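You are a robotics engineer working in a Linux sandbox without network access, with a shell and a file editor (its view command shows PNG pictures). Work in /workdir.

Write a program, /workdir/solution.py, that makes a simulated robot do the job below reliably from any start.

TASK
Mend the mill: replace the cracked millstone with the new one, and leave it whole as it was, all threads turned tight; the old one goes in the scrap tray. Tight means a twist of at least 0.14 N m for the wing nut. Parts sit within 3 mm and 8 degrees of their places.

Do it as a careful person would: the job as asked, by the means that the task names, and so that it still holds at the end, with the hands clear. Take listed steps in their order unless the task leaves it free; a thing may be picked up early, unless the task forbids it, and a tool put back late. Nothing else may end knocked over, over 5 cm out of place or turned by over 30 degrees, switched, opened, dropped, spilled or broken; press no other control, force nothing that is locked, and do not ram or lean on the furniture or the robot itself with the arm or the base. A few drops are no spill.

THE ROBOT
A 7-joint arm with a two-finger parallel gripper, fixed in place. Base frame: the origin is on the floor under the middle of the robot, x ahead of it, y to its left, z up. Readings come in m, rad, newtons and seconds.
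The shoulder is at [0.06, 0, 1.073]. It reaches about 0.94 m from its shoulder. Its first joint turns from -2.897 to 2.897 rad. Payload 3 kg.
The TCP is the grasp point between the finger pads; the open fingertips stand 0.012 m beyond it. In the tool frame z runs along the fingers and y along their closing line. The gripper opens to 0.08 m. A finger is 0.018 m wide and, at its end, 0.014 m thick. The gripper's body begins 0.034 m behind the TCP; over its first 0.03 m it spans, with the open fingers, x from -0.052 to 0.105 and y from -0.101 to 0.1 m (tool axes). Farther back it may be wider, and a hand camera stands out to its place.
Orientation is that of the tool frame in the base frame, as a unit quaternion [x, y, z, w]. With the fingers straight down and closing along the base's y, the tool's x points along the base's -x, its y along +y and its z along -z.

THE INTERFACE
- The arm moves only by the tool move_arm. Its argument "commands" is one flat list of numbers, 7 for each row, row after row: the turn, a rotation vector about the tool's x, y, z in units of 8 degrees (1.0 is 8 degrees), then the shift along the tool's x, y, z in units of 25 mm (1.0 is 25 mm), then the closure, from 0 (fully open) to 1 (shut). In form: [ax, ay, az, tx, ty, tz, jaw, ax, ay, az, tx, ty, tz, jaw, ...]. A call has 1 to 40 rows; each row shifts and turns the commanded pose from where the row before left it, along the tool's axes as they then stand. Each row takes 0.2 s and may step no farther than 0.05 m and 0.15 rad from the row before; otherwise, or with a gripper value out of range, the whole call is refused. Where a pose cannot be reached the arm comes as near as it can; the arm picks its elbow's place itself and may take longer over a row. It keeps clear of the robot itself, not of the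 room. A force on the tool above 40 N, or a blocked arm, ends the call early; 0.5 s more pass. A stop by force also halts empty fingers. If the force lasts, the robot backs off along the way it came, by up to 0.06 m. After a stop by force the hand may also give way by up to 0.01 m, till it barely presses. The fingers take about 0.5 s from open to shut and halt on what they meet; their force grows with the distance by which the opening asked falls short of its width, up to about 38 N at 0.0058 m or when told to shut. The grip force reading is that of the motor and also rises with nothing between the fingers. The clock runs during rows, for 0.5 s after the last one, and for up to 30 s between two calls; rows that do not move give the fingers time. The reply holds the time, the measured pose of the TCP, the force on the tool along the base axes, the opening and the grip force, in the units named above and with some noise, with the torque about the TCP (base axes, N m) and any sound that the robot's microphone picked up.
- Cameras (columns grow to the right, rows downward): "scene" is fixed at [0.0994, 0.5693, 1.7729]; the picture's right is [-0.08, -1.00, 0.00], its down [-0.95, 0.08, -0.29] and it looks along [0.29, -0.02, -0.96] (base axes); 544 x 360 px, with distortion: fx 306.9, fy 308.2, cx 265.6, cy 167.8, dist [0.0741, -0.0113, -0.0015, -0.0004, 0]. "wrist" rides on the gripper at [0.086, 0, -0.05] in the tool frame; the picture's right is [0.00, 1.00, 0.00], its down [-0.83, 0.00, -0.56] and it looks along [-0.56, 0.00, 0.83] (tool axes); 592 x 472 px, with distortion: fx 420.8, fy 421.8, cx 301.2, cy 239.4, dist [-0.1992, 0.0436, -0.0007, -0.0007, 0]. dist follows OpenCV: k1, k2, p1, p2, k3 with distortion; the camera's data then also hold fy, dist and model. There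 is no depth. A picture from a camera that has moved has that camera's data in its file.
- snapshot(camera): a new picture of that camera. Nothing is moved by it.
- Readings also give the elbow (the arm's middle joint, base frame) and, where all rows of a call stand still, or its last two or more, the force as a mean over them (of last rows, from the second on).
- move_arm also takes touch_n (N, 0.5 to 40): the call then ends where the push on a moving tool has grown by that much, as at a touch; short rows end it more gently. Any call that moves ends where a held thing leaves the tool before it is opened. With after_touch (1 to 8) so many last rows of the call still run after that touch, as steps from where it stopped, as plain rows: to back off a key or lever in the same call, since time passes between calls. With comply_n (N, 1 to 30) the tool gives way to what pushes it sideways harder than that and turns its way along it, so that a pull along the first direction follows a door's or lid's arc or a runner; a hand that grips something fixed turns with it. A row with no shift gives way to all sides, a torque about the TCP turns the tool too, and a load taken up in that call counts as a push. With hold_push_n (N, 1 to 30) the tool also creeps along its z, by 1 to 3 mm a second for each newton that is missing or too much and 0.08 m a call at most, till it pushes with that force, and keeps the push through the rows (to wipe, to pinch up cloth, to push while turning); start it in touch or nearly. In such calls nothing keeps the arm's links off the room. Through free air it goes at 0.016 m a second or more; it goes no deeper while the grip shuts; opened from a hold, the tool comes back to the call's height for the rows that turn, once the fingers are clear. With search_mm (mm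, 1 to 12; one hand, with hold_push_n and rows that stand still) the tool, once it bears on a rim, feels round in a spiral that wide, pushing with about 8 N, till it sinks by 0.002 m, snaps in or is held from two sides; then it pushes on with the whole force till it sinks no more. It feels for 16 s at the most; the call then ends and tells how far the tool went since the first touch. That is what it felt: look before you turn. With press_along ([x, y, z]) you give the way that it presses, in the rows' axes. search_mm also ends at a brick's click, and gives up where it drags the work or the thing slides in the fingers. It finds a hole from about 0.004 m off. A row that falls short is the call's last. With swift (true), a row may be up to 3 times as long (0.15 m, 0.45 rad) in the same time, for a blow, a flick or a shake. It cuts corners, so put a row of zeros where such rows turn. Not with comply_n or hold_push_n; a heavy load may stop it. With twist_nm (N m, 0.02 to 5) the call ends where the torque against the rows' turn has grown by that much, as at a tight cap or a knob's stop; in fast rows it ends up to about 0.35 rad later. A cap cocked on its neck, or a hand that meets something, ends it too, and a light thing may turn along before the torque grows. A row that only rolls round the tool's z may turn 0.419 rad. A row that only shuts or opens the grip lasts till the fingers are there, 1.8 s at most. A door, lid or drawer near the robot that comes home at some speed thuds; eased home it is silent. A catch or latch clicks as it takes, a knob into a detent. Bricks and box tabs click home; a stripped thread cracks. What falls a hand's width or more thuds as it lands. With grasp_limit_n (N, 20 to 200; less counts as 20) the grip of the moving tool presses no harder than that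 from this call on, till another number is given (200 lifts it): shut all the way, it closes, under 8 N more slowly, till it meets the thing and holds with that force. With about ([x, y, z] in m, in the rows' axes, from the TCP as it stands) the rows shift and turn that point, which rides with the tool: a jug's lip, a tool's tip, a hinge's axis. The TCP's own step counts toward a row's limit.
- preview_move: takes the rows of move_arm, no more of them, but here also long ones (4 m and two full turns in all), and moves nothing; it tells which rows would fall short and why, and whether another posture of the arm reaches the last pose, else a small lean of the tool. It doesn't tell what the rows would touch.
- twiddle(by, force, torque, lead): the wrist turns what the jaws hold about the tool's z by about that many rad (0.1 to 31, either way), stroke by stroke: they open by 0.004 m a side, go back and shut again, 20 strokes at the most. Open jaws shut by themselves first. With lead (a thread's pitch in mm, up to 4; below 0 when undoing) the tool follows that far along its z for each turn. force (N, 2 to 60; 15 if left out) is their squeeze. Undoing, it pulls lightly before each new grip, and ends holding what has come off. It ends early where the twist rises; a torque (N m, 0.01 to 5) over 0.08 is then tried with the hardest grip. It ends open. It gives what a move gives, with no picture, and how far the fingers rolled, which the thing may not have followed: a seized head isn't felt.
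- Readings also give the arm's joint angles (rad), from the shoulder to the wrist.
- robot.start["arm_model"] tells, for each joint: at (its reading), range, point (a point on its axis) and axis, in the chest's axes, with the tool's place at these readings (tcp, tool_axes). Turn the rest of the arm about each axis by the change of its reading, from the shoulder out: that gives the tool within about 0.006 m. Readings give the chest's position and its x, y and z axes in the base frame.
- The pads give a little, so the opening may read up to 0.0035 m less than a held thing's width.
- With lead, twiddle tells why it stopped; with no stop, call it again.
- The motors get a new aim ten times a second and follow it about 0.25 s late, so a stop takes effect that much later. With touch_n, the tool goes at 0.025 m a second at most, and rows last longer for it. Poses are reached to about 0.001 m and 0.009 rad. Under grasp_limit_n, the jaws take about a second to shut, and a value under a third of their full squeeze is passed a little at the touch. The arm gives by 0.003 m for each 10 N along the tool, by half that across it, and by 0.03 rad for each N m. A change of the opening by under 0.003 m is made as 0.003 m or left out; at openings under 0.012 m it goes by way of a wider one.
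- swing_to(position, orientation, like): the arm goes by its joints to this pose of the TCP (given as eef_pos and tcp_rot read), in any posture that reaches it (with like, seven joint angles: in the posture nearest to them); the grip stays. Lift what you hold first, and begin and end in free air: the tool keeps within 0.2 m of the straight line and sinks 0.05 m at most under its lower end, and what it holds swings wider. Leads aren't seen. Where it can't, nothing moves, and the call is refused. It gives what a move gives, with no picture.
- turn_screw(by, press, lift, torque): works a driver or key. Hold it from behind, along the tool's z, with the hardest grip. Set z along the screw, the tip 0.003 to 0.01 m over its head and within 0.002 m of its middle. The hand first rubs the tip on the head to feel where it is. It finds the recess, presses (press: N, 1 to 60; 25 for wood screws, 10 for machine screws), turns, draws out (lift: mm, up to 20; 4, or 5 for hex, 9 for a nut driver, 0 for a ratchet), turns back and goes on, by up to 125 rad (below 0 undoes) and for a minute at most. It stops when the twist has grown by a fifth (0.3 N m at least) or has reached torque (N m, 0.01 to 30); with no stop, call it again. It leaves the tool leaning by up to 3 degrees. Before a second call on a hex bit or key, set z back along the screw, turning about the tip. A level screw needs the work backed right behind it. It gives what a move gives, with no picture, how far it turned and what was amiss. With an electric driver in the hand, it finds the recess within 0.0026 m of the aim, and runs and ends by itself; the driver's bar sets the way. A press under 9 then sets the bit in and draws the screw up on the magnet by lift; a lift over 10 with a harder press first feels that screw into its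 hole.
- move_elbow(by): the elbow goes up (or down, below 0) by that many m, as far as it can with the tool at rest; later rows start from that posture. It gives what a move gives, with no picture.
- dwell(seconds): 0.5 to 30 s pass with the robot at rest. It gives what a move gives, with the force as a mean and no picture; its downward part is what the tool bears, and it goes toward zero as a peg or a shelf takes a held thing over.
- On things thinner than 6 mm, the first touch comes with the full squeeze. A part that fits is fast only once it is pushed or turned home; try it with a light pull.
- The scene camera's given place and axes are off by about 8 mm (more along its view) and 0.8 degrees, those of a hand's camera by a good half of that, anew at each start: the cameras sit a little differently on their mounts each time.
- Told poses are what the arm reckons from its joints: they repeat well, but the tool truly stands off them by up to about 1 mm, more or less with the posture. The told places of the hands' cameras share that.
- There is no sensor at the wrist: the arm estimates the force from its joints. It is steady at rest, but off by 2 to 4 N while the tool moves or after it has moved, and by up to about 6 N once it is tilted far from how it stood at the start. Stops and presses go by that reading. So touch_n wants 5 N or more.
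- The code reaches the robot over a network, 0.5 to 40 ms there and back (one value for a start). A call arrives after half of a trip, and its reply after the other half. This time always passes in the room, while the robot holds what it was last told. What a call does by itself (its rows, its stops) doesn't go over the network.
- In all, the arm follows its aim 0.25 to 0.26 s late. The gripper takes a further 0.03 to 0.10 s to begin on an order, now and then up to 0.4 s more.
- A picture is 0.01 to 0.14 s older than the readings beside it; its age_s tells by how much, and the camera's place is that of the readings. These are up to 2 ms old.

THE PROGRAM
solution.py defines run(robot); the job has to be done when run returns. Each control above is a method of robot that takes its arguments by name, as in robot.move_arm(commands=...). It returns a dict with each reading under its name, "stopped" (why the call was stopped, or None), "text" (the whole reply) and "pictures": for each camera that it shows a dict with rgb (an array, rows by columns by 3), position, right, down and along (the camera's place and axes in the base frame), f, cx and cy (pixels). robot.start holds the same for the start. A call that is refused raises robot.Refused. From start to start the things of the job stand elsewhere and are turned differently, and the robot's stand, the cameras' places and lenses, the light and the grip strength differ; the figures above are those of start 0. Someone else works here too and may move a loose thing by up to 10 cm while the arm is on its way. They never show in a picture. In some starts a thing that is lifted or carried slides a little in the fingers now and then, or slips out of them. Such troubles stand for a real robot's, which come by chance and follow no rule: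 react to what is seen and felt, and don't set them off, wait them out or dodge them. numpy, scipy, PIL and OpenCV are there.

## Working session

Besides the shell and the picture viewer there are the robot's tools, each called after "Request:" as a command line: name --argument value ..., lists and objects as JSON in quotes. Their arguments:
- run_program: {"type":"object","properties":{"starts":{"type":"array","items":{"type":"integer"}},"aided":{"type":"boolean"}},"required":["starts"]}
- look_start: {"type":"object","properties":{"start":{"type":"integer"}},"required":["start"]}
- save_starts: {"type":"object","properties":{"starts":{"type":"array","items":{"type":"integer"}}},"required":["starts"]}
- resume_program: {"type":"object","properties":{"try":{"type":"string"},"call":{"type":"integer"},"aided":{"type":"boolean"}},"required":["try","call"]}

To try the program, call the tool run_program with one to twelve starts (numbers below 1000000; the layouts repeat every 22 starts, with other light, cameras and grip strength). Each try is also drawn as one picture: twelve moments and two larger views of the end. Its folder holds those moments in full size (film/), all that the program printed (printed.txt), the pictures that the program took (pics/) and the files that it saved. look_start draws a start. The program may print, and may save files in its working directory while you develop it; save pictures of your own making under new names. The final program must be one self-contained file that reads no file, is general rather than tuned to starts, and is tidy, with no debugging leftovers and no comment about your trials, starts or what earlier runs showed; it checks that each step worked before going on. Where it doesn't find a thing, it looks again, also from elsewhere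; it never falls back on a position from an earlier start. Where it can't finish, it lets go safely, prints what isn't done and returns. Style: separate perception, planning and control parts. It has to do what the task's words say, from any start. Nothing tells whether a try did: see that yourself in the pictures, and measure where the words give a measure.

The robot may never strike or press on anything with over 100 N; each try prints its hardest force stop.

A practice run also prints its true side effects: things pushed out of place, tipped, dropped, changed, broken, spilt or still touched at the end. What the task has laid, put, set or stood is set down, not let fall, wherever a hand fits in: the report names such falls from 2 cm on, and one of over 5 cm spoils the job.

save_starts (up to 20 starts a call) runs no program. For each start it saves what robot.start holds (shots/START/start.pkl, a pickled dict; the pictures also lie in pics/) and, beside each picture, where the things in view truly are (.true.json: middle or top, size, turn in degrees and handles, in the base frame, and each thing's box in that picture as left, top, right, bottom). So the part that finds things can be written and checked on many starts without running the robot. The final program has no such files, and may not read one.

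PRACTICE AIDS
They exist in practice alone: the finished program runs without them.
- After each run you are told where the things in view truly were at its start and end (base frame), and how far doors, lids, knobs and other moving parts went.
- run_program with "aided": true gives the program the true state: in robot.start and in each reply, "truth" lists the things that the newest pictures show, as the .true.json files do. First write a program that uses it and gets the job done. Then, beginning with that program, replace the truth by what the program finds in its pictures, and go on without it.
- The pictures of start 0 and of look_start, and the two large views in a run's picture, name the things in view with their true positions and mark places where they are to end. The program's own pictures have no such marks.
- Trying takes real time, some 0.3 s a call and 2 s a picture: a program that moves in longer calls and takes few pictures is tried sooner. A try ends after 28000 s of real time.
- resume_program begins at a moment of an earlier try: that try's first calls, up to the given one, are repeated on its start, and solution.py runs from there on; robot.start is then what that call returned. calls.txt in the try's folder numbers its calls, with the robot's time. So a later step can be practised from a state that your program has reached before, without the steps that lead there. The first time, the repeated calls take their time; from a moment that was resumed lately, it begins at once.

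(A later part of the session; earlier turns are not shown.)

View /workdir/dev/m0.png

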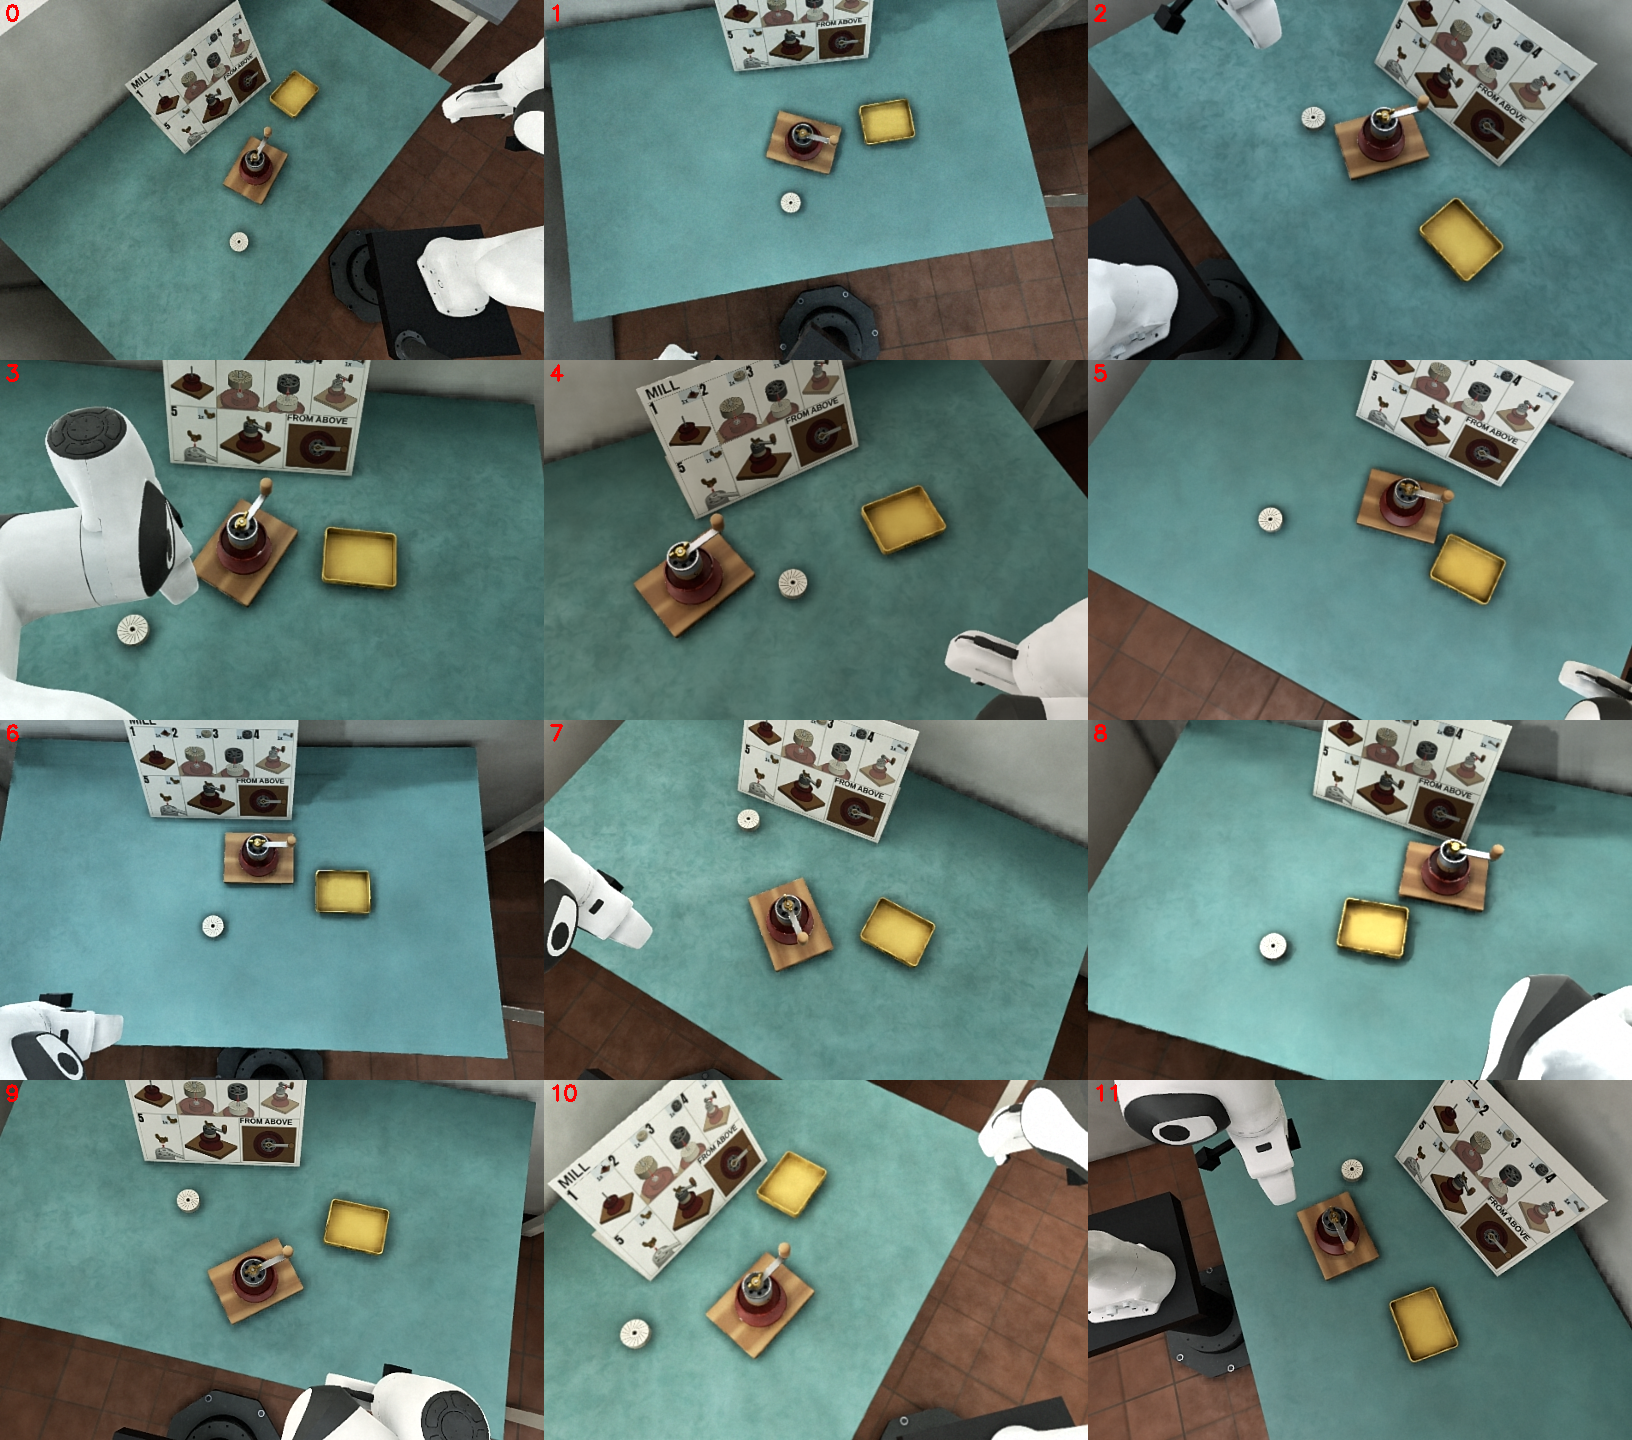

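View /workdir/dev/m12.png

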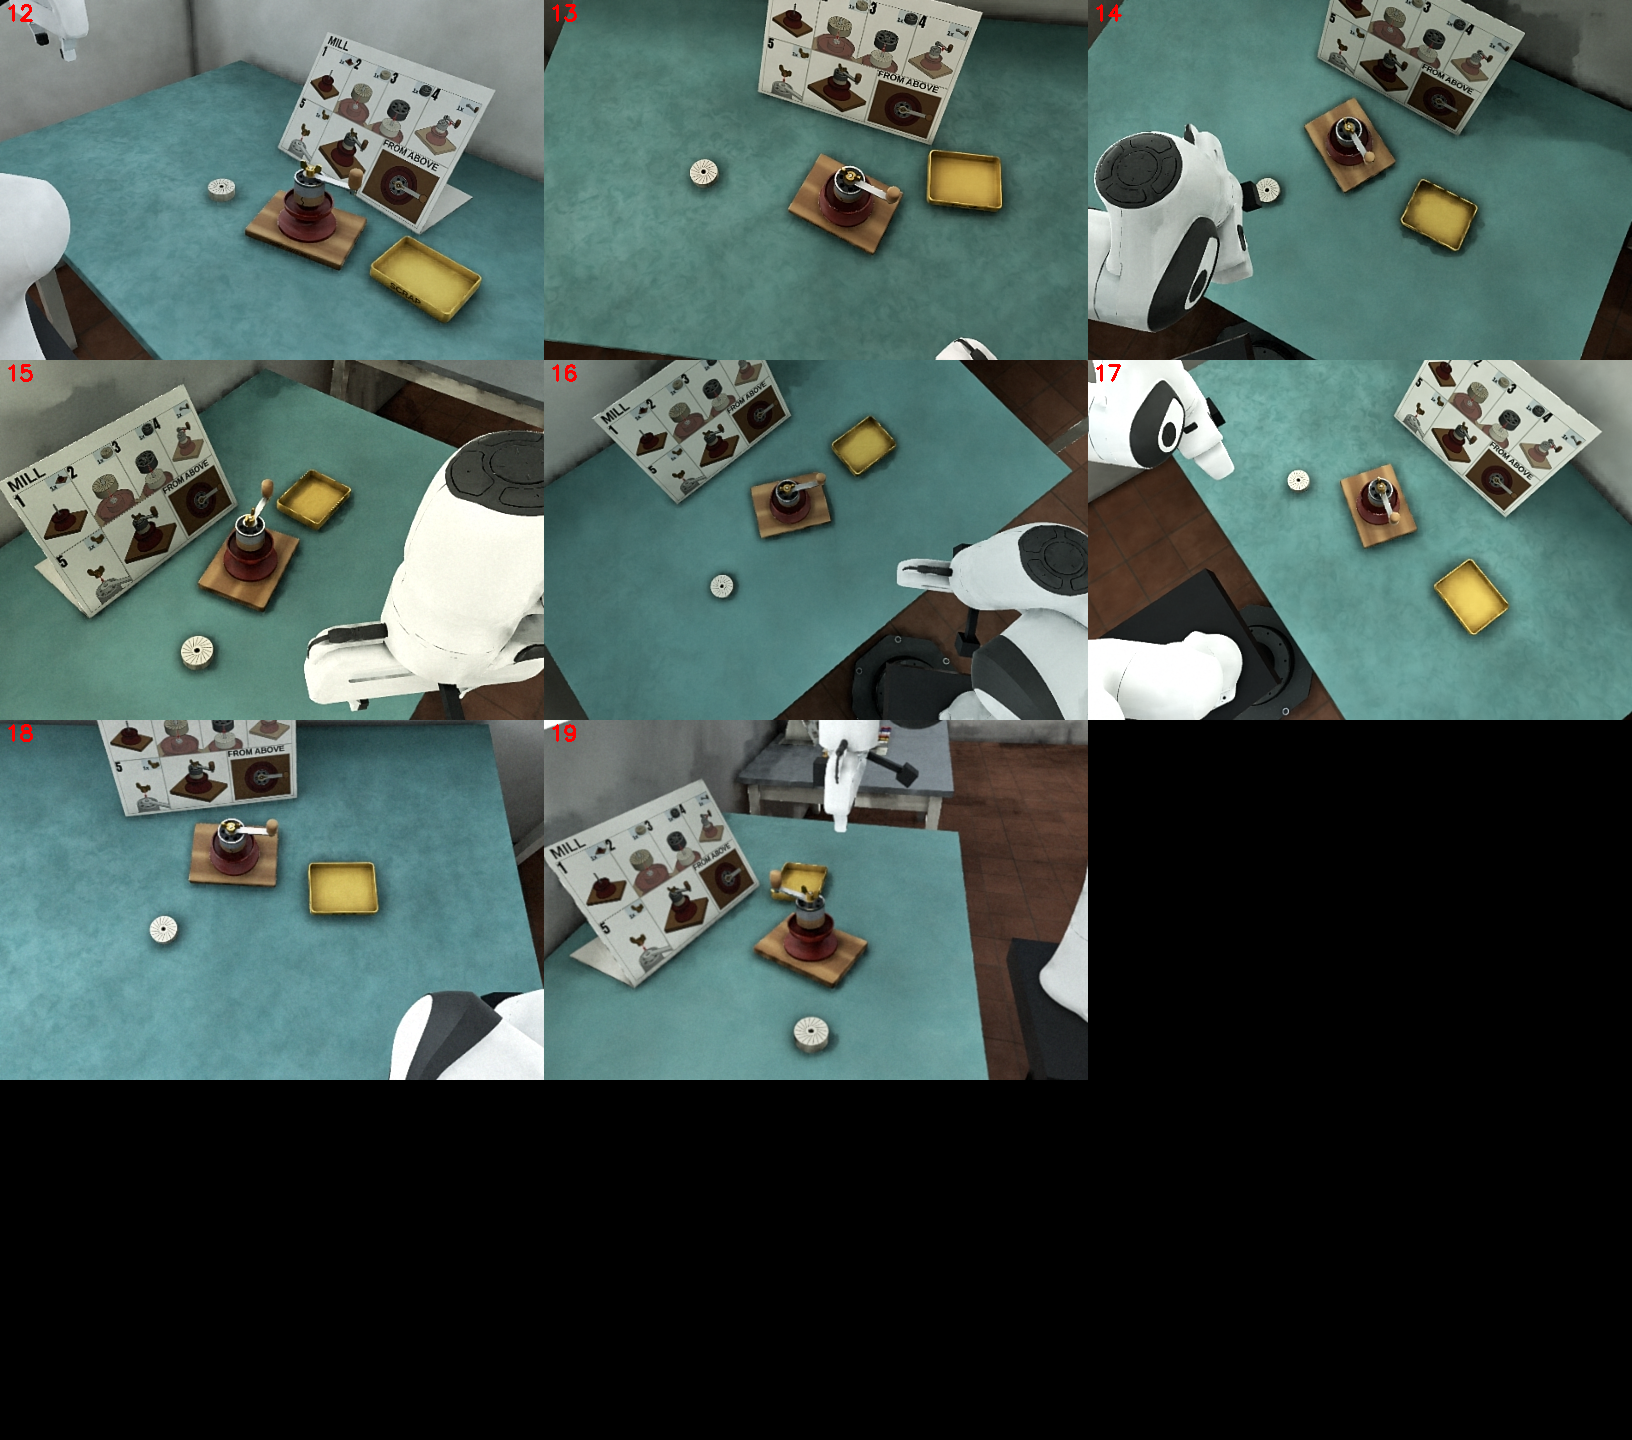

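```bash
cd /workdir; cat > dev/lib0.py <<'E'
import numpy as np, cv2, pickle
from scipy.spatial.transform import Rotation as Rot
TU=np.radians(8); SU=0.025
def down(yaw):
    """tool x along world direction yaw"""
    x=np.array([np.cos(yaw),np.sin(yaw),0]);z=np.array([0,0,-1.]);return np.column_stack([x,np.cross(z,x),z])
class Arm:
    def __init__(s,robot):
        s.r=robot;s.last=robot.start;s.jaw=max(0,1-robot.start['finger_gap']/0.08);s.n=0
        if robot.start['finger_force']>5:s.jaw=1
    @property
    def p(s):return np.array(s.last['eef_pos'])
    @property
    def R(s):return Rot.from_quat(s.last['tcp_rot']).as_matrix()
    def log(s,tag):
        l=s.last
        print(tag,'t',l['time_s'],'p',l['eef_pos'],'yaw %.1f'%np.degrees(np.arctan2(s.R[1,0],s.R[0,0])),'F',l['wrist_force'],'M',l['moment'],'gap',l['finger_gap'],l['finger_force'],'q',l['joint angles'],l['stopped'],list(l.get('pictures',{})))
    def go(s,p,R=None,jaw=None,step=0.03,astep=0.13,tag='go',hold=0,**kw):
        if jaw is not None:s.jaw=jaw
        p0,R0=s.p,s.R
        if R is None:R=R0
        p=np.array(p,float)
        rv=Rot.from_matrix(R0.T@R).as_rotvec()
        n=max(1,int(np.ceil(max(np.linalg.norm(p-p0)/step,np.linalg.norm(rv)/astep))))
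        rows=[]
        for i in range(n):
            Ri=R0@Rot.from_rotvec(rv*i/n).as_matrix()
            rows.append([*(rv/n/TU),*(Ri.T@(p-p0)/n/SU),s.jaw])
        rows+=[[0]*6+[s.jaw]]*hold
        for k in range(0,len(rows),40):
            s.last=s.r.move_arm(commands=[float(v) for r in rows[k:k+40] for v in r],**kw)
            if s.last['stopped']:break
        s.log(tag+' err %s'%np.round((s.p-p)*1000,1))
        return s.last
    def grip(s,jaw,**kw):
        s.jaw=jaw
        s.last=s.r.move_arm(commands=[0]*6+[jaw],**kw);s.log('grip')
    def snap(s,name,cam='wrist'):
        r=s.r.snapshot(camera=cam)
        d=dict(r['pictures'][cam]);d['eef']=s.p;d['R']=s.R;d['truth']=r.get('truth');d['gap']=s.last['finger_gap']
        pickle.dump(d,open(f'{s.n:02d}_{name}.pkl','wb'));cv2.imwrite(f'{s.n:02d}_{name}.png',d['rgb'][:,:,::-1]);s.n+=1
        return r
CAMP=np.array([0.086,0,-0.05]);CAMA=np.array([-0.56,0,0.83])
def view(target,yaw,dist,tilt=0):
    R=down(yaw)@Rot.from_rotvec([0,tilt,0]).as_matrix()
    return np.array(target)-R@(CAMP+CAMA*dist),R
def thing(r,name):
    t=r['truth']
    if isinstance(t,dict):t=t['things'] if 'things' in t else sum([v if isinstance(v,list) else v['things'] for v in t.values()],[])
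    for x in t:
        if x['name']==name:return x
E
cat dev/lib0.py > solution.py; cat >> solution.py <<'E'
def run(robot):
    a=Arm(robot)
    print(robot.start['truth'])
    m=np.array(thing(robot.start,'seed mill foot')['centre']);m[2]=0.87
    ns=np.array(thing(robot.start,'new millstone')['centre'])
    a.go(a.p+[0,0,0.02]);print(a.last['text']);print(a.last.keys())
    a.go(*view([0.96,0.08,0.88],np.pi,0.42,-0.2));a.snap('board')
    a.go(*view(m,np.pi,0.3));a.snap('mill')
    a.go(*view(m+[0,0,0.01],np.pi,0.16));r=a.snap('mill');print(r['text']);print(r.keys())
    a.go(*view(m+[0,0,0.01],np.pi,0.17,0.55));a.snap('milltop')
    a.go(*view(m+[0,0,0.03],np.pi,0.2));
    a.go(*view(m+[0,0,0.02],np.pi-1.2,0.17));a.snap('mill')
    a.go(*view(m+[0,0,0.02],np.pi,0.2));
    a.go(*view(m+[0,0,-0.01],np.pi,0.2,-0.45));a.snap('millside')
    a.go(*view(m+[0,0,0.02],np.pi,0.25));
    a.go(*view(ns,np.pi,0.35));
    a.go(*view(ns,np.pi,0.15));a.snap('new')
    a.go(*view(ns,np.pi,0.17,0.55));a.snap('newtop')
    a.go(*view(ns,np.pi,0.35));
E
```

```text
(no output)
```

Request:
run_program --starts '[9]' --aided true

```text
start 9: the program ran to its end; ended at 29 s after 22 calls; force stops 0; side effects: none; picture: runs/003_start9/film.png
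truly, at the start (base frame, m): seed mill foot middle [0.577, -0.018, 0.815], turned -51.0 degrees; new millstone middle [0.742, 0.203, 0.75], turned 59.0 degrees; runner stone middle [0.577, -0.018, 0.856], turned -51.0 degrees; mill crank middle [0.604, -0.05, 0.887], turned -51.0 degrees; wing nut middle [0.577, -0.018, 0.888], turned -51.0 degrees; cracked millstone middle [0.577, -0.018, 0.832], turned -51.0 degrees; scrap tray top [0.77, -0.24, 0.744], turned -90.0 degrees
truly, at the end (base frame, m): seed mill foot middle [0.577, -0.018, 0.815], turned -51.0 degrees; new millstone middle [0.742, 0.203, 0.75], turned 59.0 degrees; runner stone middle [0.577, -0.018, 0.856], turned -51.0 degrees; mill crank middle [0.604, -0.05, 0.887], turned -51.0 degrees; wing nut middle [0.577, -0.018, 0.888], turned -51.0 degrees; cracked millstone middle [0.577, -0.018, 0.832], turned -51.0 degrees; scrap tray top [0.77, -0.24, 0.744], turned -90.0 degrees; seed mill leaflet middle [0.961, 0.162, 0.873], turned -79.0 degrees
 0.  -0.8  0.9] t 4.8 p [0.7545, 0.0792, 1.1439] yaw 179.8 F [-3.0, -0.4, 1.8] M [-0.08, -0.52, -0.09] gap 0.0799 0.1 q [0.496, 0.356, -0.456, 1.496, 0.148, 1.124, 0.035] None []
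go err [ 0.3 -1.  -0.5] t 7.5 p [0.4953, -0.019, 1.0685] yaw -179.8 F [-1.3, 0.6, 0.7] M [-0.12, -0.21, 0.01] gap 0.0799 0.1 q [0.464, -0.375, -0.478, 2.429, -0.192, 1.054, 0.108] None []
go err [ 0.6 -0.4 -1. ] t 9.1 p [0.574, -0.0184, 0.9618] yaw -179.8 F [-1.0, -0.4, 2.7] M [-0.02, -0.3, 0.06] gap 0.0799 0.1 q [0.499, 0.058, -0.536, 2.313, 0.047, 0.78, -0.073] None []
taken
dict_keys(['stopped', 'text', 'taken', 'truth', 'pictures'])
go err [-0.7  0.5  1.6] t 10.7 p [0.6161, -0.0175, 0.9641] yaw 179.7 F [-2.8, -1.0, 0.8] M [0.09, -0.28, -0.09] gap 0.0799 0.0 q [0.375, 0.525, -0.482, 1.637, 0.171, 1.587, -0.159] None []
go err [-0.5  0.6 -0.7] t 12.3 p [0.5505, -0.0174, 1.0153] yaw 179.7 F [-1.6, 0.2, -0.1] M [-0.01, -0.15, -0.04] gap 0.0799 0.1 q [0.485, -0.113, -0.515, 2.339, -0.07, 0.906, 0.023] None []
go err [ 0.7 -0.3  0. ] t 14.8 p [0.5744, -0.0097, 0.9811] yaw 111.2 F [-3.7, 0.4, -0.2] M [-0.25, -0.61, 0.04] gap 0.0799 0.1 q [0.438, 0.021, -0.459, 2.295, 0.012, 0.829, 1.173] None []
go err [-0.4 -0.1  0.1] t 17.4 p [0.5506, -0.0181, 1.0061] yaw -179.7 F [-3.1, 0.4, 1.0] M [-0.21, -0.44, -0.02] gap 0.0799 0.0 q [0.428, -0.098, -0.463, 2.351, -0.052, 0.878, -0.003] None []
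go err [ 0.2 -0.   0.2] t 18.7 p [0.5033, -0.018, 0.9533] yaw 179.8 F [-1.8, 2.4, 0.3] M [-0.15, -0.42, -0.05] gap 0.0799 0.1 q [0.325, -0.211, -0.469, 2.826, -0.422, 0.065, 0.262] None []
go err [-0.5 -0.1  0.5] t 20.1 p [0.5225, -0.0181, 1.048] yaw -179.8 F [-1.1, -0.8, 1.0] M [0.09, -0.18, -0.06] gap 0.0799 0.0 q [0.487, -0.258, -0.506, 2.382, -0.148, 0.991, 0.073] None []
go err [ 1.6 -0.6 -1.9] t 22.6 p [0.6336, 0.2024, 0.9886] yaw 180.0 F [-2.1, -1.4, 0.5] M [0.2, -0.28, 0.0] gap 0.0799 0.0 q [0.677, 0.283, -0.361, 1.937, 0.115, 0.946, 0.264] None []
go err [ 1.  -0.3  1.8] t 24.5 p [0.745, 0.2027, 0.8263] yaw 179.7 F [-1.6, 2.0, 0.4] M [-0.22, -0.31, 0.13] gap 0.0799 0.0 q [0.497, 0.834, -0.26, 1.491, 0.258, 0.846, 0.152] None []
go err [-15.   -0.5  -3.4] t 26.0 p [0.7668, 0.2025, 0.8291] yaw -179.9 F [-3.0, 0.2, 0.9] M [0.0, -0.31, 0.03] gap 0.0799 0.0 q [0.298, 1.356, -0.173, 0.449, 0.25, 1.677, 0.215] None []
go err [-0.1  1.2 -0.2] t 28.5 p [0.6319, 0.2042, 0.9903] yaw 179.8 F [-0.1, -0.8, 0.4] M [-0.14, -0.14, -0.09] gap 0.0799 0.1 q [0.48, 0.264, -0.147, 1.941, 0.049, 0.944, 0.314] None []
```

```bash
cd /workdir; ls runs/003_start9 runs/003_start9/pics; head -c 5000 runs/003_start9/printed.txt; cat runs/003_start9/calls.txt | cut -c1-150 | head -8; ls
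```

```text
runs/003_start9:
00_board.pkl
00_board.png
01_mill.pkl
01_mill.png
02_mill.pkl
02_mill.png
03_milltop.pkl
03_milltop.png
04_mill.pkl
04_mill.png
05_millside.pkl
05_millside.png
06_new.pkl
06_new.png
07_newtop.pkl
07_newtop.png
calls.txt
film
film.png
pics
printed.txt
solution.py

runs/003_start9/pics:
000_scene.json
000_scene.png
000_wrist.json
000_wrist.png
003_wrist.json
003_wrist.png
006_wrist.json
006_wrist.png
008_wrist.json
008_wrist.png
010_wrist.json
010_wrist.png
014_wrist.json
014_wrist.png
017_wrist.json
017_wrist.png
022_wrist.json
022_wrist.png
025_wrist.json
025_wrist.png
[{'name': 'seed mill foot', 'centre': [0.577, -0.018, 0.815], 'size': [0.2, 0.15, 0.15], 'yaw': -51.0, 'tilt': 0, 'foot_top_z': [0.74, 0.89]}, {'name': 'new millstone', 'centre': [0.742, 0.203, 0.75], 'size': [0.058, 0.06, 0.02], 'yaw': 59.0, 'tilt': 0, 'foot_top_z': [0.74, 0.76]}, {'name': 'runner stone', 'centre': [0.577, -0.018, 0.856], 'size': [0.058, 0.057, 0.028], 'yaw': -51.0, 'tilt': 0, 'foot_top_z': [0.842, 0.87]}, {'name': 'mill crank', 'centre': [0.604, -0.05, 0.887], 'size': [0.111, 0.029, 0.048], 'yaw': -51.0, 'tilt': 2, 'foot_top_z': [0.862, 0.913]}, {'name': 'wing nut', 'centre': [0.577, -0.018, 0.888], 'size': [0.041, 0.018, 0.024], 'yaw': -51.0, 'tilt': 0, 'foot_top_z': [0.876, 0.901]}, {'name': 'cracked millstone', 'centre': [0.577, -0.018, 0.832], 'size': [0.058, 0.06, 0.02], 'yaw': -51.0, 'tilt': 0, 'foot_top_z': [0.822, 0.842]}, {'name': 'scrap tray', 'top': [0.77, -0.24, 0.744], 'size': [0.144, 0.114], 'yaw': -90.0}]
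go err [-0.3  0.3 -0.2] t 0.7 p [0.3885, -0.29, 1.0721] yaw -179.9 F [-2.9, 0.3, 0.4] M [0.02, -0.45, -0.01] gap 0.0799 0.2 q [0.127, -0.469, -0.782, 2.405, -0.363, 1.11, -0.433] None []
time_s: 0.7
eef_pos: [0.3885, -0.29, 1.0721]
tcp_rot: [-0.001, 1.0, 0.0, -0.001]
wrist_force: [-2.9, 0.3, 0.4]
moment: [0.02, -0.45, -0.01]
finger_gap: 0.0799
finger_force: 0.2
joint angles: [0.127, -0.469, -0.782, 2.405, -0.363, 1.11, -0.433]
elbow: [-0.0231, -0.0691, 1.3809]
joints allow a turn about the tool's z of: [2.793, -3.665]
chest position: [-0.0, -0.0001, 1.0731]
chest axes: [[1.0, 0.0, 0.0], [0.0, 1.0, 0.0], [0.0, 0.0, 1.0]]
dict_keys(['stopped', 'text', 'time_s', 'eef_pos', 'tcp_rot', 'wrist_force', 'moment', 'finger_gap', 'finger_force', 'joint angles', 'elbow', "joints allow a turn about the tool's z of", 'chest position', 'chest axes', 'truth', 'pictures'])
go err [ 0.  -0.8  0.9] t 4.8 p [0.7545, 0.0792, 1.1439] yaw 179.8 F [-3.0, -0.4, 1.8] M [-0.08, -0.52, -0.09] gap 0.0799 0.1 q [0.496, 0.356, -0.456, 1.496, 0.148, 1.124, 0.035] None []
go err [ 0.3 -1.  -0.5] t 7.5 p [0.4953, -0.019, 1.0685] yaw -179.8 F [-1.3, 0.6, 0.7] M [-0.12, -0.21, 0.01] gap 0.0799 0.1 q [0.464, -0.375, -0.478, 2.429, -0.192, 1.054, 0.108] None []
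go err [ 0.6 -0.4 -1. ] t 9.1 p [0.574, -0.0184, 0.9618] yaw -179.8 F [-1.0, -0.4, 2.7] M [-0.02, -0.3, 0.06] gap 0.0799 0.1 q [0.499, 0.058, -0.536, 2.313, 0.047, 0.78, -0.073] None []
taken
dict_keys(['stopped', 'text', 'taken', 'truth', 'pictures'])
go err [-0.7  0.5  1.6] t 10.7 p [0.6161, -0.0175, 0.9641] yaw 179.7 F [-2.8, -1.0, 0.8] M [0.09, -0.28, -0.09] gap 0.0799 0.0 q [0.375, 0.525, -0.482, 1.637, 0.171, 1.587, -0.159] None []
go err [-0.5  0.6 -0.7] t 12.3 p [0.5505, -0.0174, 1.0153] yaw 179.7 F [-1.6, 0.2, -0.1] M [-0.01, -0.15, -0.04] gap 0.0799 0.1 q [0.485, -0.113, -0.515, 2.339, -0.07, 0.906, 0.023] None []
go err [ 0.7 -0.3  0. ] t 14.8 p [0.5744, -0.0097, 0.9811] yaw 111.2 F [-3.7, 0.4, -0.2] M [-0.25, -0.61, 0.04] gap 0.0799 0.1 q [0.438, 0.021, -0.459, 2.295, 0.012, 0.829, 1.173] None []
go err [-0.4 -0.1  0.1] t 17.4 p [0.5506, -0.0181, 1.0061] yaw -179.7 F [-3.1, 0.4, 1.0] M [-0.21, -0.44, -0.02] gap 0.0799 0.0 q [0.428, -0.098, -0.463, 2.351, -0.052, 0.878, -0.003] None []
go err [ 0.2 -0.   0.2] t 18.7 p [0.5033, -0.018, 0.9533] yaw 179.8 F [-1.8, 2.4, 0.3] M [-0.15, -0.42, -0.05] gap 0.0799 0.1 q [0.325, -0.211, -0.469, 2.826, -0.422, 0.065, 0.262] None []
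go err [-0.5 -0.1  0.5] t 20.1 p [0.5225, -0.0181, 1.048] yaw -179.8 F [-1.1, -0.8, 1.0] M [0.09, -0.18, -0.06] gap 0.0799 0.0 q [0.487, -0.258, -0.506, 2.382, -0.148, 0.991, 0.073] None []
go err [ 1.6 -0.6 -1.9] t 22.6 p [0.6336, 0.2024, 0.9886] yaw 180.0 F [-2.1, -1.4, 0.5] M [0.2, -0.28, 0.0] gap 0.0799 0.0 q [0.677, 0.283, -0.361, 1.937, 0.115, 0.946, 0.264] None []
go err [ 1.  -0.3  1.8] t 24.5 p [0.745, 0.2027, 0.8263] yaw 179.7 F [-1.6, 2.0, 0.4] M [-0.22, -0.31, 0.13] gap 0.0799 0.0 q [0.497, 0.834, -0.26, 1.491, 0.258, 0.846, 0.152] None []
go err [-15.   -0.5  -3.4] t 26.0 p [0.7668, 0.2025, 0.8291] yaw -179.9 F [-3.0, 0.2, 0.9] M [0.0, -0.31, 0.03] gap 0.0799 0.0 q [0.298, 1.356, -0.173, 0.449, 0.25, 1.677, 0.215] None []
go err [-0.1  1.2 -0.2] t 28.5 p [0.6319, 0.2042, 0.9903] yaw 179.8 F [-0.1, -0.8, 0.4] M [-0.14, -0.14, -0.09] gap 0.0799 0.1 q [0.48, 0.264, -0.147, 1.941, 0.049, 0.944, 0.314] None []
1 0.7 s move_arm
2 4.8 s move_arm
3 4.9 s snapshot
4 7.5 s move_arm
5 7.6 s snapshot
6 9.1 s move_arm
7 9.1 s snapshot
8 10.7 s move_arm
dev
pics
runs
shots
solution.py
start0
```

```bash
cd /workdir; cat > dev/tile.py <<'E'
import sys,cv2,numpy as np
# tile.py out cols scale [crop=x0,y0,x1,y1] files...
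out,cols,sc=sys.argv[1],int(sys.argv[2]),float(sys.argv[3]);fs=sys.argv[4:];crop=None;gam=1
while '=' in fs[0]:
    k,v=fs.pop(0).split('=')
    if k=='crop':crop=list(map(int,v.split(',')))
    if k=='gam':gam=float(v)
ims=[]
for f in fs:
    im=cv2.imread(f)
    if crop:im=im[crop[1]:crop[3],crop[0]:crop[2]]
    im=(255*(im/255.)**gam).astype(np.uint8)
    im=cv2.resize(im,None,fx=sc,fy=sc,interpolation=cv2.INTER_CUBIC if sc>1 else cv2.INTER_AREA)
    cv2.putText(im,'/'.join(f.split('/')[-2:])[-34:],(3,14),0,0.45,(0,255,255),1);ims.append(im)
h=max(i.shape[0] for i in ims);w=max(i.shape[1] for i in ims)
ims=[cv2.copyMakeBorder(i,0,h-i.shape[0],0,w-i.shape[1],0) for i in ims]
while len(ims)%cols:ims.append(np.zeros_like(ims[0]))
cv2.imwrite(out,np.vstack([np.hstack(ims[i:i+cols]) for i in range(0,len(ims),cols)]))
E
R=runs/003_start9; python3 dev/tile.py dev/a.png 1 2.5 $R/00_board.png; python3 dev/tile.py dev/b.png 2 1.5 gam=0.7 $R/02*.png $R/03*.png $R/04*.png $R/05*.png; python3 dev/tile.py dev/c.png 2 1.2 $R/06*.png $R/07*.png
```

```text
(no output)
```

View /workdir/dev/a.png

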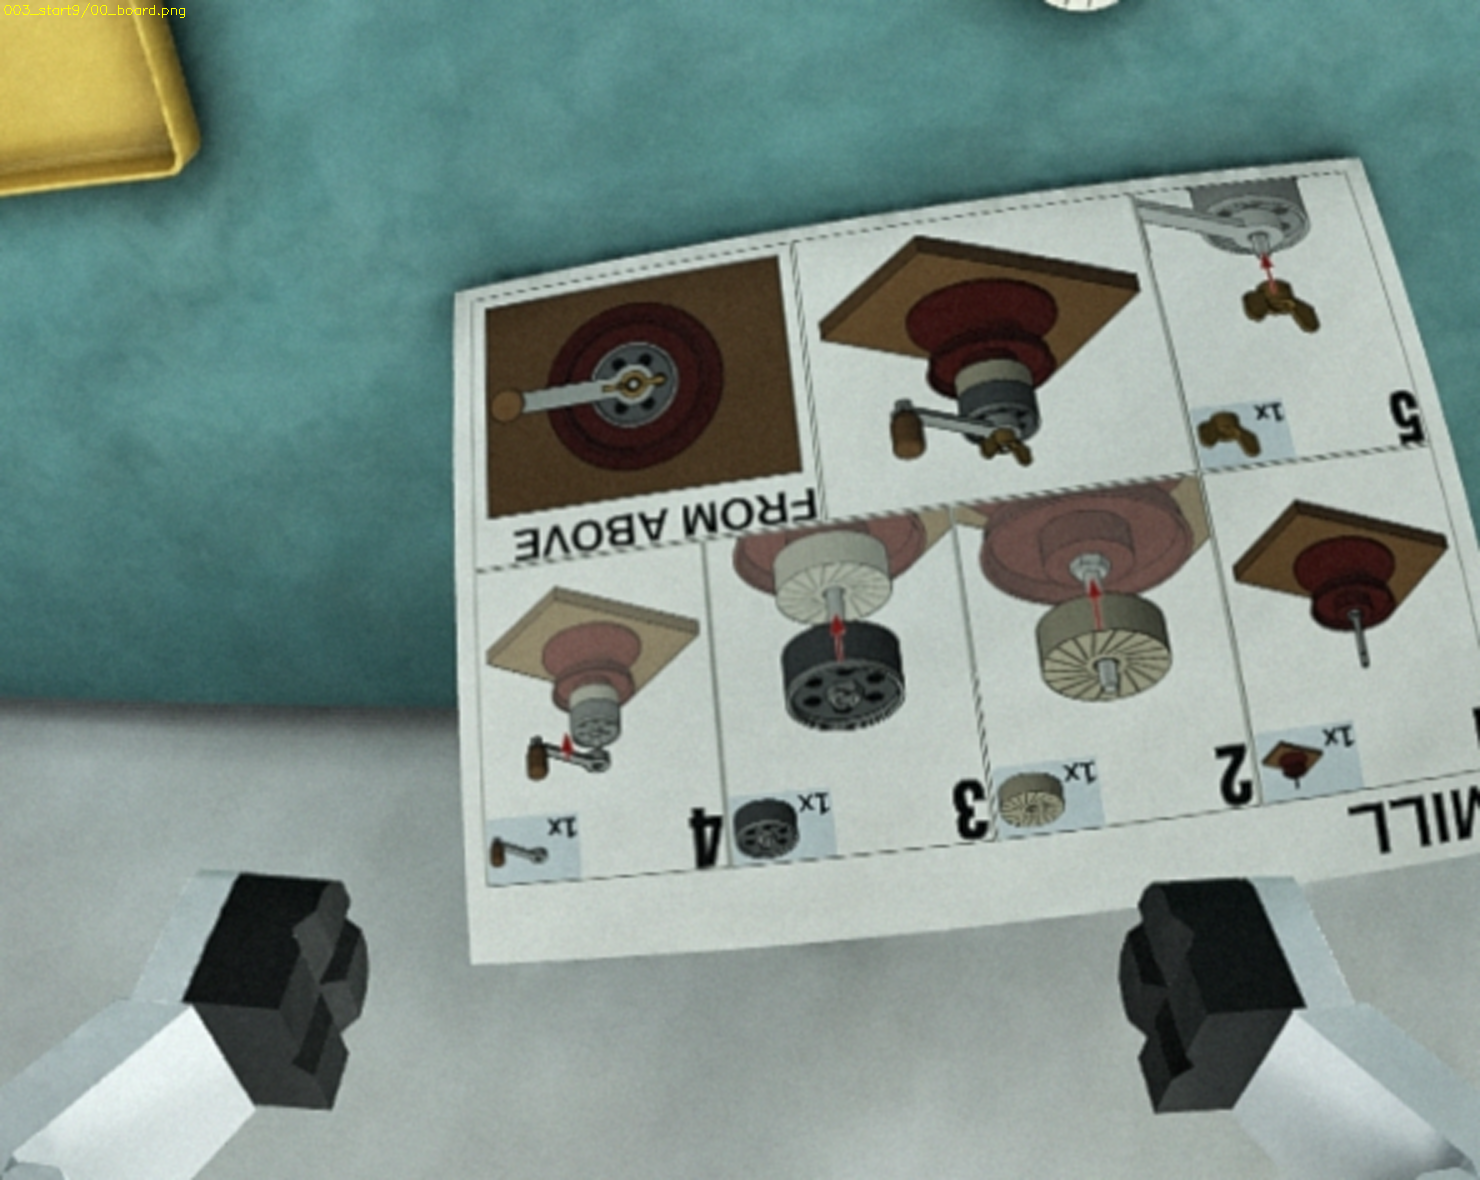

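View /workdir/dev/b.png

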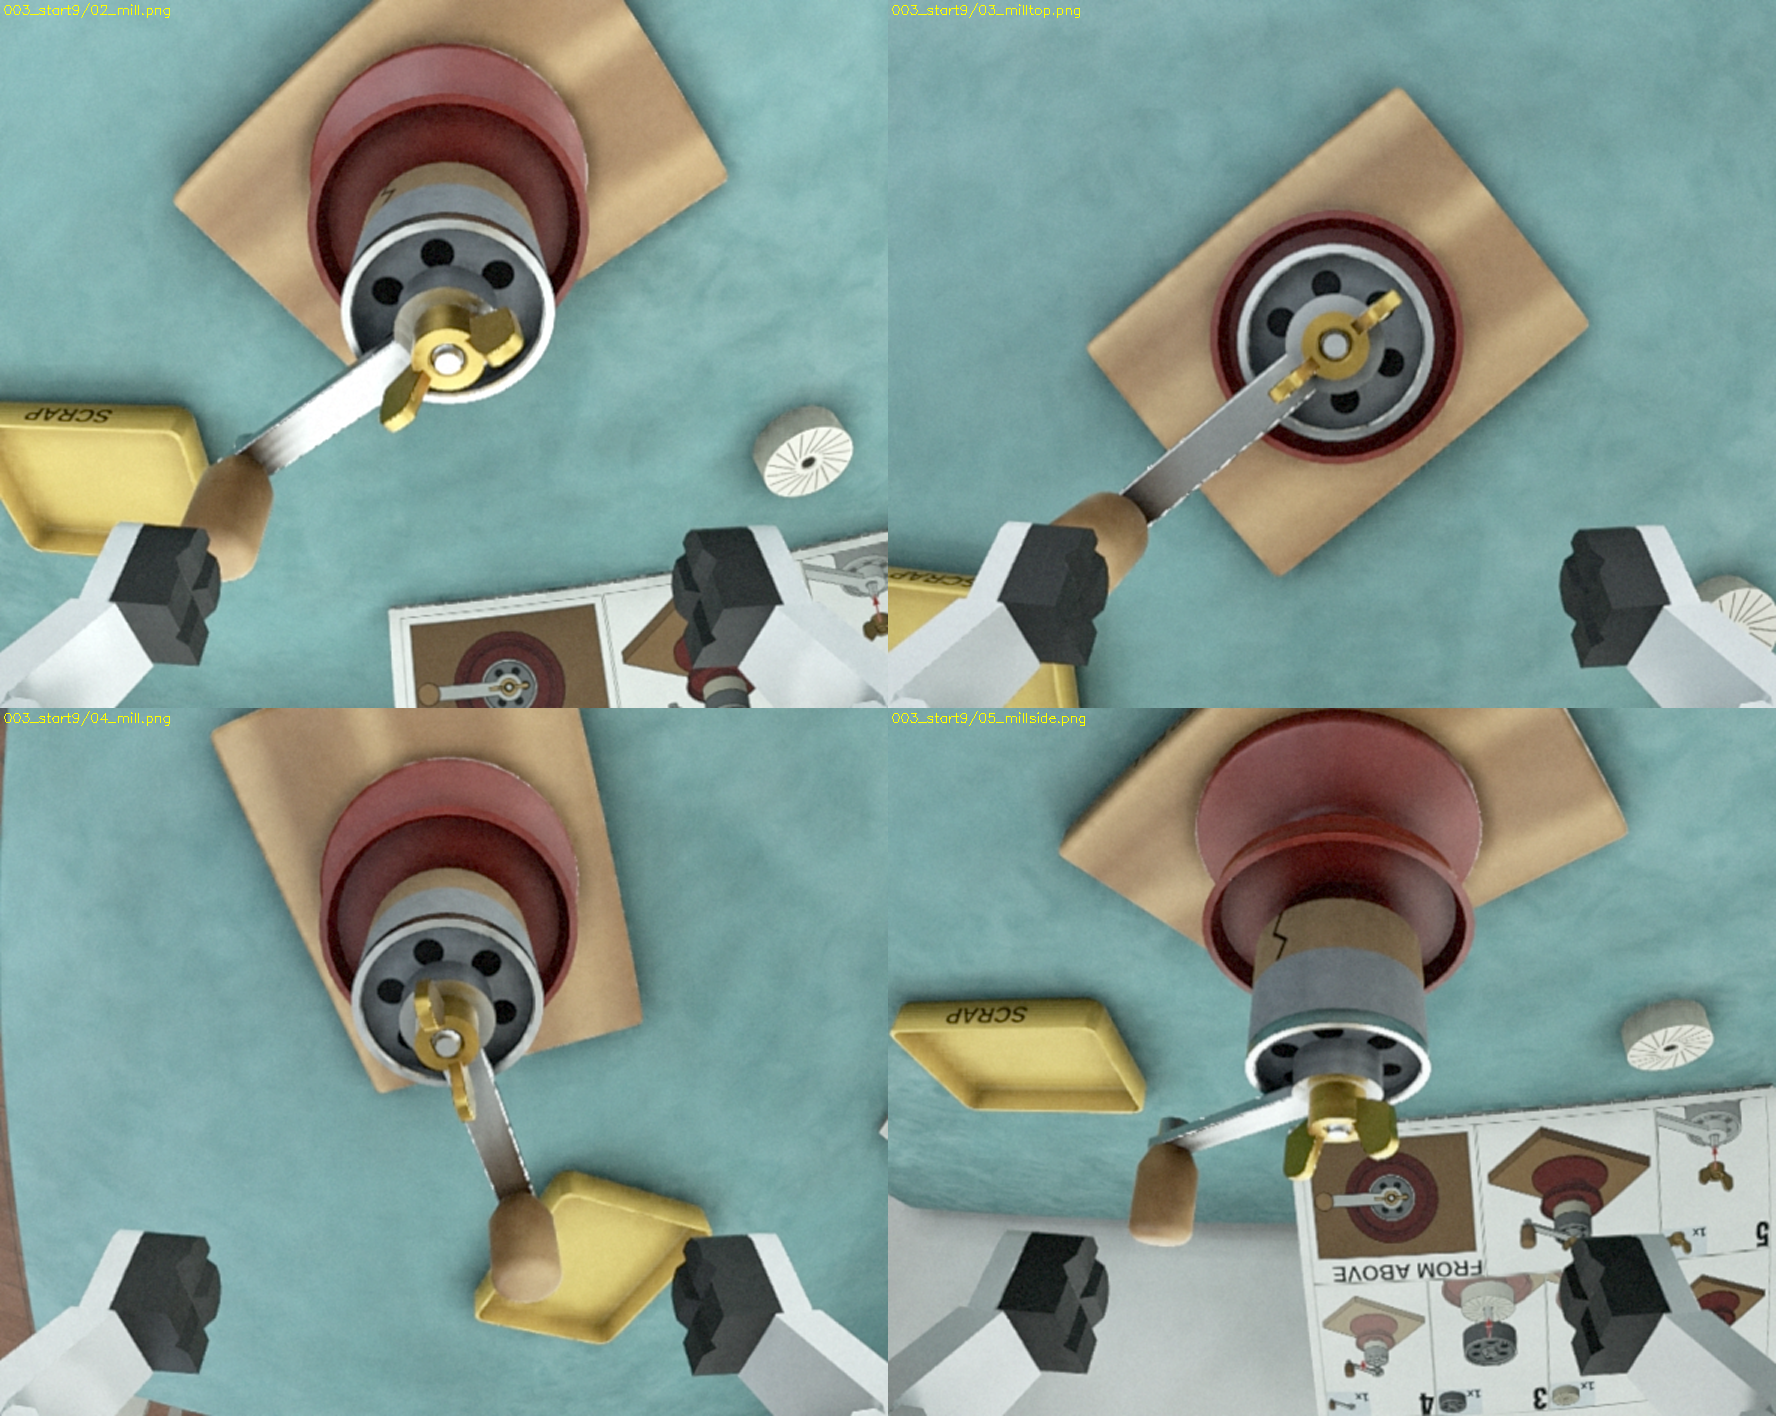

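View /workdir/dev/c.png

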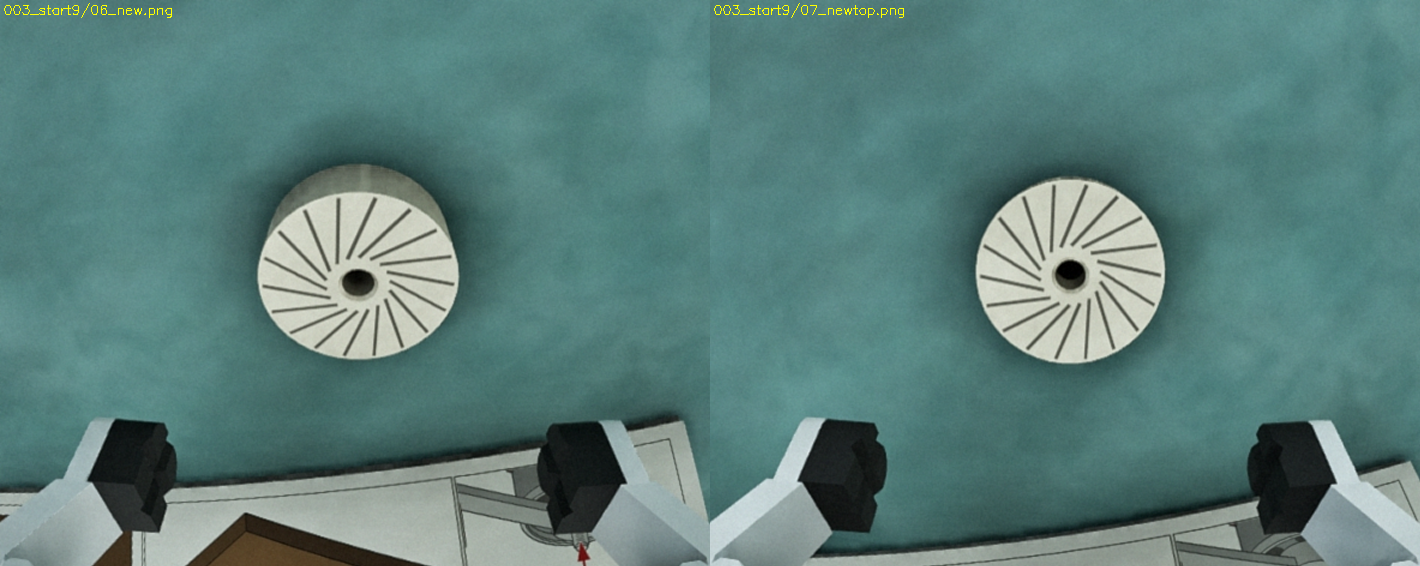

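```bash
cd /workdir; cat >> dev/lib0.py <<'E'
def tr(r,*names):
    for n in names:
        x=thing(r,n)
        if x:print('    ',n,x['centre'],x['yaw'],x['tilt'],x['foot_top_z'])
def roll(a,ang,dz=0,step=0.3,tag='roll',**kw):
    n=int(np.ceil(abs(ang)/step))
    a.last=a.r.move_arm(commands=[0,0,ang/n/TU,0,0,dz/n/SU,a.jaw]*n,**kw);a.log(tag)
E
cat dev/lib0.py > solution.py; cat >> solution.py <<'E'
def run(robot):
    a=Arm(robot)
    n=thing(robot.start,'wing nut');m=np.array(n['centre']);yaw=np.radians(n['yaw']+180)
    a.go([m[0],m[1],1.0],down(yaw),jaw=0.35)
    a.go([m[0],m[1],0.93],down(yaw));a.snap('above')
    a.go([m[0],m[1],0.893],down(yaw),step=0.01,hold=2);a.snap('at')
    a.grip(1);r=a.snap('grip');tr(r,'wing nut')
    for i in range(4):
        roll(a,-np.pi,-0.0006);r=a.snap('turned');tr(r,'wing nut','mill crank')
        a.grip(0.35)
        roll(a,np.pi,0,0.4)
        a.grip(1)
    a.grip(0.35)
E
```

```text
(no output)
```

Request:
run_program --starts '[9]' --aided true

```text
start 9: the program ran to its end; ended at 41 s after 28 calls; force stops 0; side effects: none; picture: runs/004_start9/film.png
truly, at the start (base frame, m): seed mill foot middle [0.577, -0.018, 0.815], turned -51.0 degrees; new millstone middle [0.742, 0.203, 0.75], turned 59.0 degrees; runner stone middle [0.577, -0.018, 0.856], turned -51.0 degrees; mill crank middle [0.604, -0.05, 0.887], turned -51.0 degrees; wing nut middle [0.577, -0.018, 0.888], turned -51.0 degrees; cracked millstone middle [0.577, -0.018, 0.832], turned -51.0 degrees; scrap tray top [0.77, -0.24, 0.744], turned -90.0 degrees
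truly, at the end (base frame, m): seed mill foot middle [0.577, -0.018, 0.815], turned -51.0 degrees; new millstone middle [0.742, 0.203, 0.75], turned 59.0 degrees; runner stone middle [0.577, -0.018, 0.856], turned -50.0 degrees; mill crank middle [0.606, -0.05, 0.884], turned -48.0 degrees; wing nut middle [0.577, -0.018, 0.891], turned -75.0 degrees; cracked millstone middle [0.577, -0.018, 0.832], turned -51.0 degrees; scrap tray top [0.77, -0.24, 0.744], turned -90.0 degrees; scrap tray middle [0.77, -0.24, 0.752], turned -90.0 degrees; seed mill leaflet middle [0.961, 0.162, 0.873], turned -79.0 degrees
0] M [0.15, -0.25, 0.08] gap 0.0161 29.1 q [-0.056, 0.188, 0.021, 2.339, -0.009, 0.614, -2.272] None []
     wing nut [0.577, -0.018, 0.89] -75.0 0 [0.878, 0.902]
     mill crank [0.605, -0.05, 0.886] -48.0 5 [0.857, 0.914]
grip t 20.4 p [0.5767, -0.0174, 0.8956] yaw -51.3 F [-0.8, -1.0, 1.8] M [0.08, -0.23, 0.1] gap 0.0521 0.0 q [-0.056, 0.187, 0.023, 2.339, -0.009, 0.616, -2.272] None []
roll t 22.5 p [0.5774, -0.0172, 0.8952] yaw 128.2 F [-2.2, -1.5, 0.4] M [0.12, -0.29, 0.03] gap 0.0521 0.1 q [0.321, 0.202, -0.347, 2.334, 0.113, 0.625, 0.792] None []
grip t 23.9 p [0.5775, -0.0182, 0.8956] yaw 128.7 F [-2.6, -3.6, 0.4] M [-0.07, -0.34, 0.07] gap 0.016 28.7 q [0.318, 0.201, -0.347, 2.334, 0.112, 0.623, 0.782] None []
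roll t 27.4 p [0.5765, -0.0173, 0.8961] yaw -51.2 F [-2.4, -1.0, 0.0] M [0.01, -0.37, -0.14] gap 0.0158 28.7 q [-0.054, 0.185, 0.019, 2.337, -0.003, 0.621, -2.279] None []
     wing nut [0.577, -0.018, 0.89] 105.0 0 [0.878, 0.902]
     mill crank [0.606, -0.05, 0.885] -48.0 6 [0.855, 0.915]
grip t 29.1 p [0.5771, -0.0174, 0.8968] yaw -51.2 F [-1.9, -0.3, -0.8] M [-0.09, -0.31, -0.01] gap 0.0518 0.1 q [-0.054, 0.185, 0.019, 2.335, -0.003, 0.625, -2.279] None []
roll t 31.2 p [0.5771, -0.0178, 0.8965] yaw 128.3 F [-2.3, -0.6, 0.7] M [-0.02, -0.39, 0.06] gap 0.0518 0.0 q [0.318, 0.197, -0.346, 2.337, 0.11, 0.621, 0.791] None []
grip t 32.1 p [0.577, -0.0179, 0.8965] yaw 128.6 F [-3.3, -1.6, -0.9] M [0.05, -0.46, 0.13] gap 0.0158 29.3 q [0.316, 0.197, -0.344, 2.337, 0.11, 0.621, 0.787] None []
roll t 35.6 p [0.5769, -0.0179, 0.8971] yaw -51.4 F [-0.9, -0.4, -1.8] M [0.07, -0.06, 0.2] gap 0.0158 28.5 q [-0.051, 0.185, 0.016, 2.335, -0.003, 0.625, -2.276] None []
     wing nut [0.577, -0.018, 0.891] -75.0 0 [0.879, 0.903]
     mill crank [0.606, -0.05, 0.884] -48.0 7 [0.853, 0.915]
grip t 37.3 p [0.5771, -0.0176, 0.8981] yaw -51.4 F [-1.1, -0.9, -0.4] M [0.05, -0.11, 0.1] gap 0.0518 0.1 q [-0.051, 0.183, 0.016, 2.335, -0.003, 0.627, -2.276] None []
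roll t 39.5 p [0.5769, -0.0174, 0.8979] yaw 128.3 F [-3.2, 0.5, 0.7] M [-0.08, -0.35, -0.02] gap 0.0518 0.1 q [0.319, 0.194, -0.347, 2.337, 0.108, 0.625, 0.792] None []
grip t 40.5 p [0.5768, -0.0174, 0.8979] yaw 128.5 F [-2.2, -0.1, 0.3] M [-0.02, -0.33, 0.03] gap 0.0158 28.6 q [0.319, 0.194, -0.347, 2.337, 0.108, 0.625, 0.789] None []
grip t 41.4 p [0.5768, -0.0174, 0.8979] yaw 128.5 F [-2.2, -0.2, 0.2] M [0.01, -0.31, 0.03] gap 0.0518 0.0 q [0.319, 0.194, -0.347, 2.337, 0.108, 0.625, 0.789] None []
```

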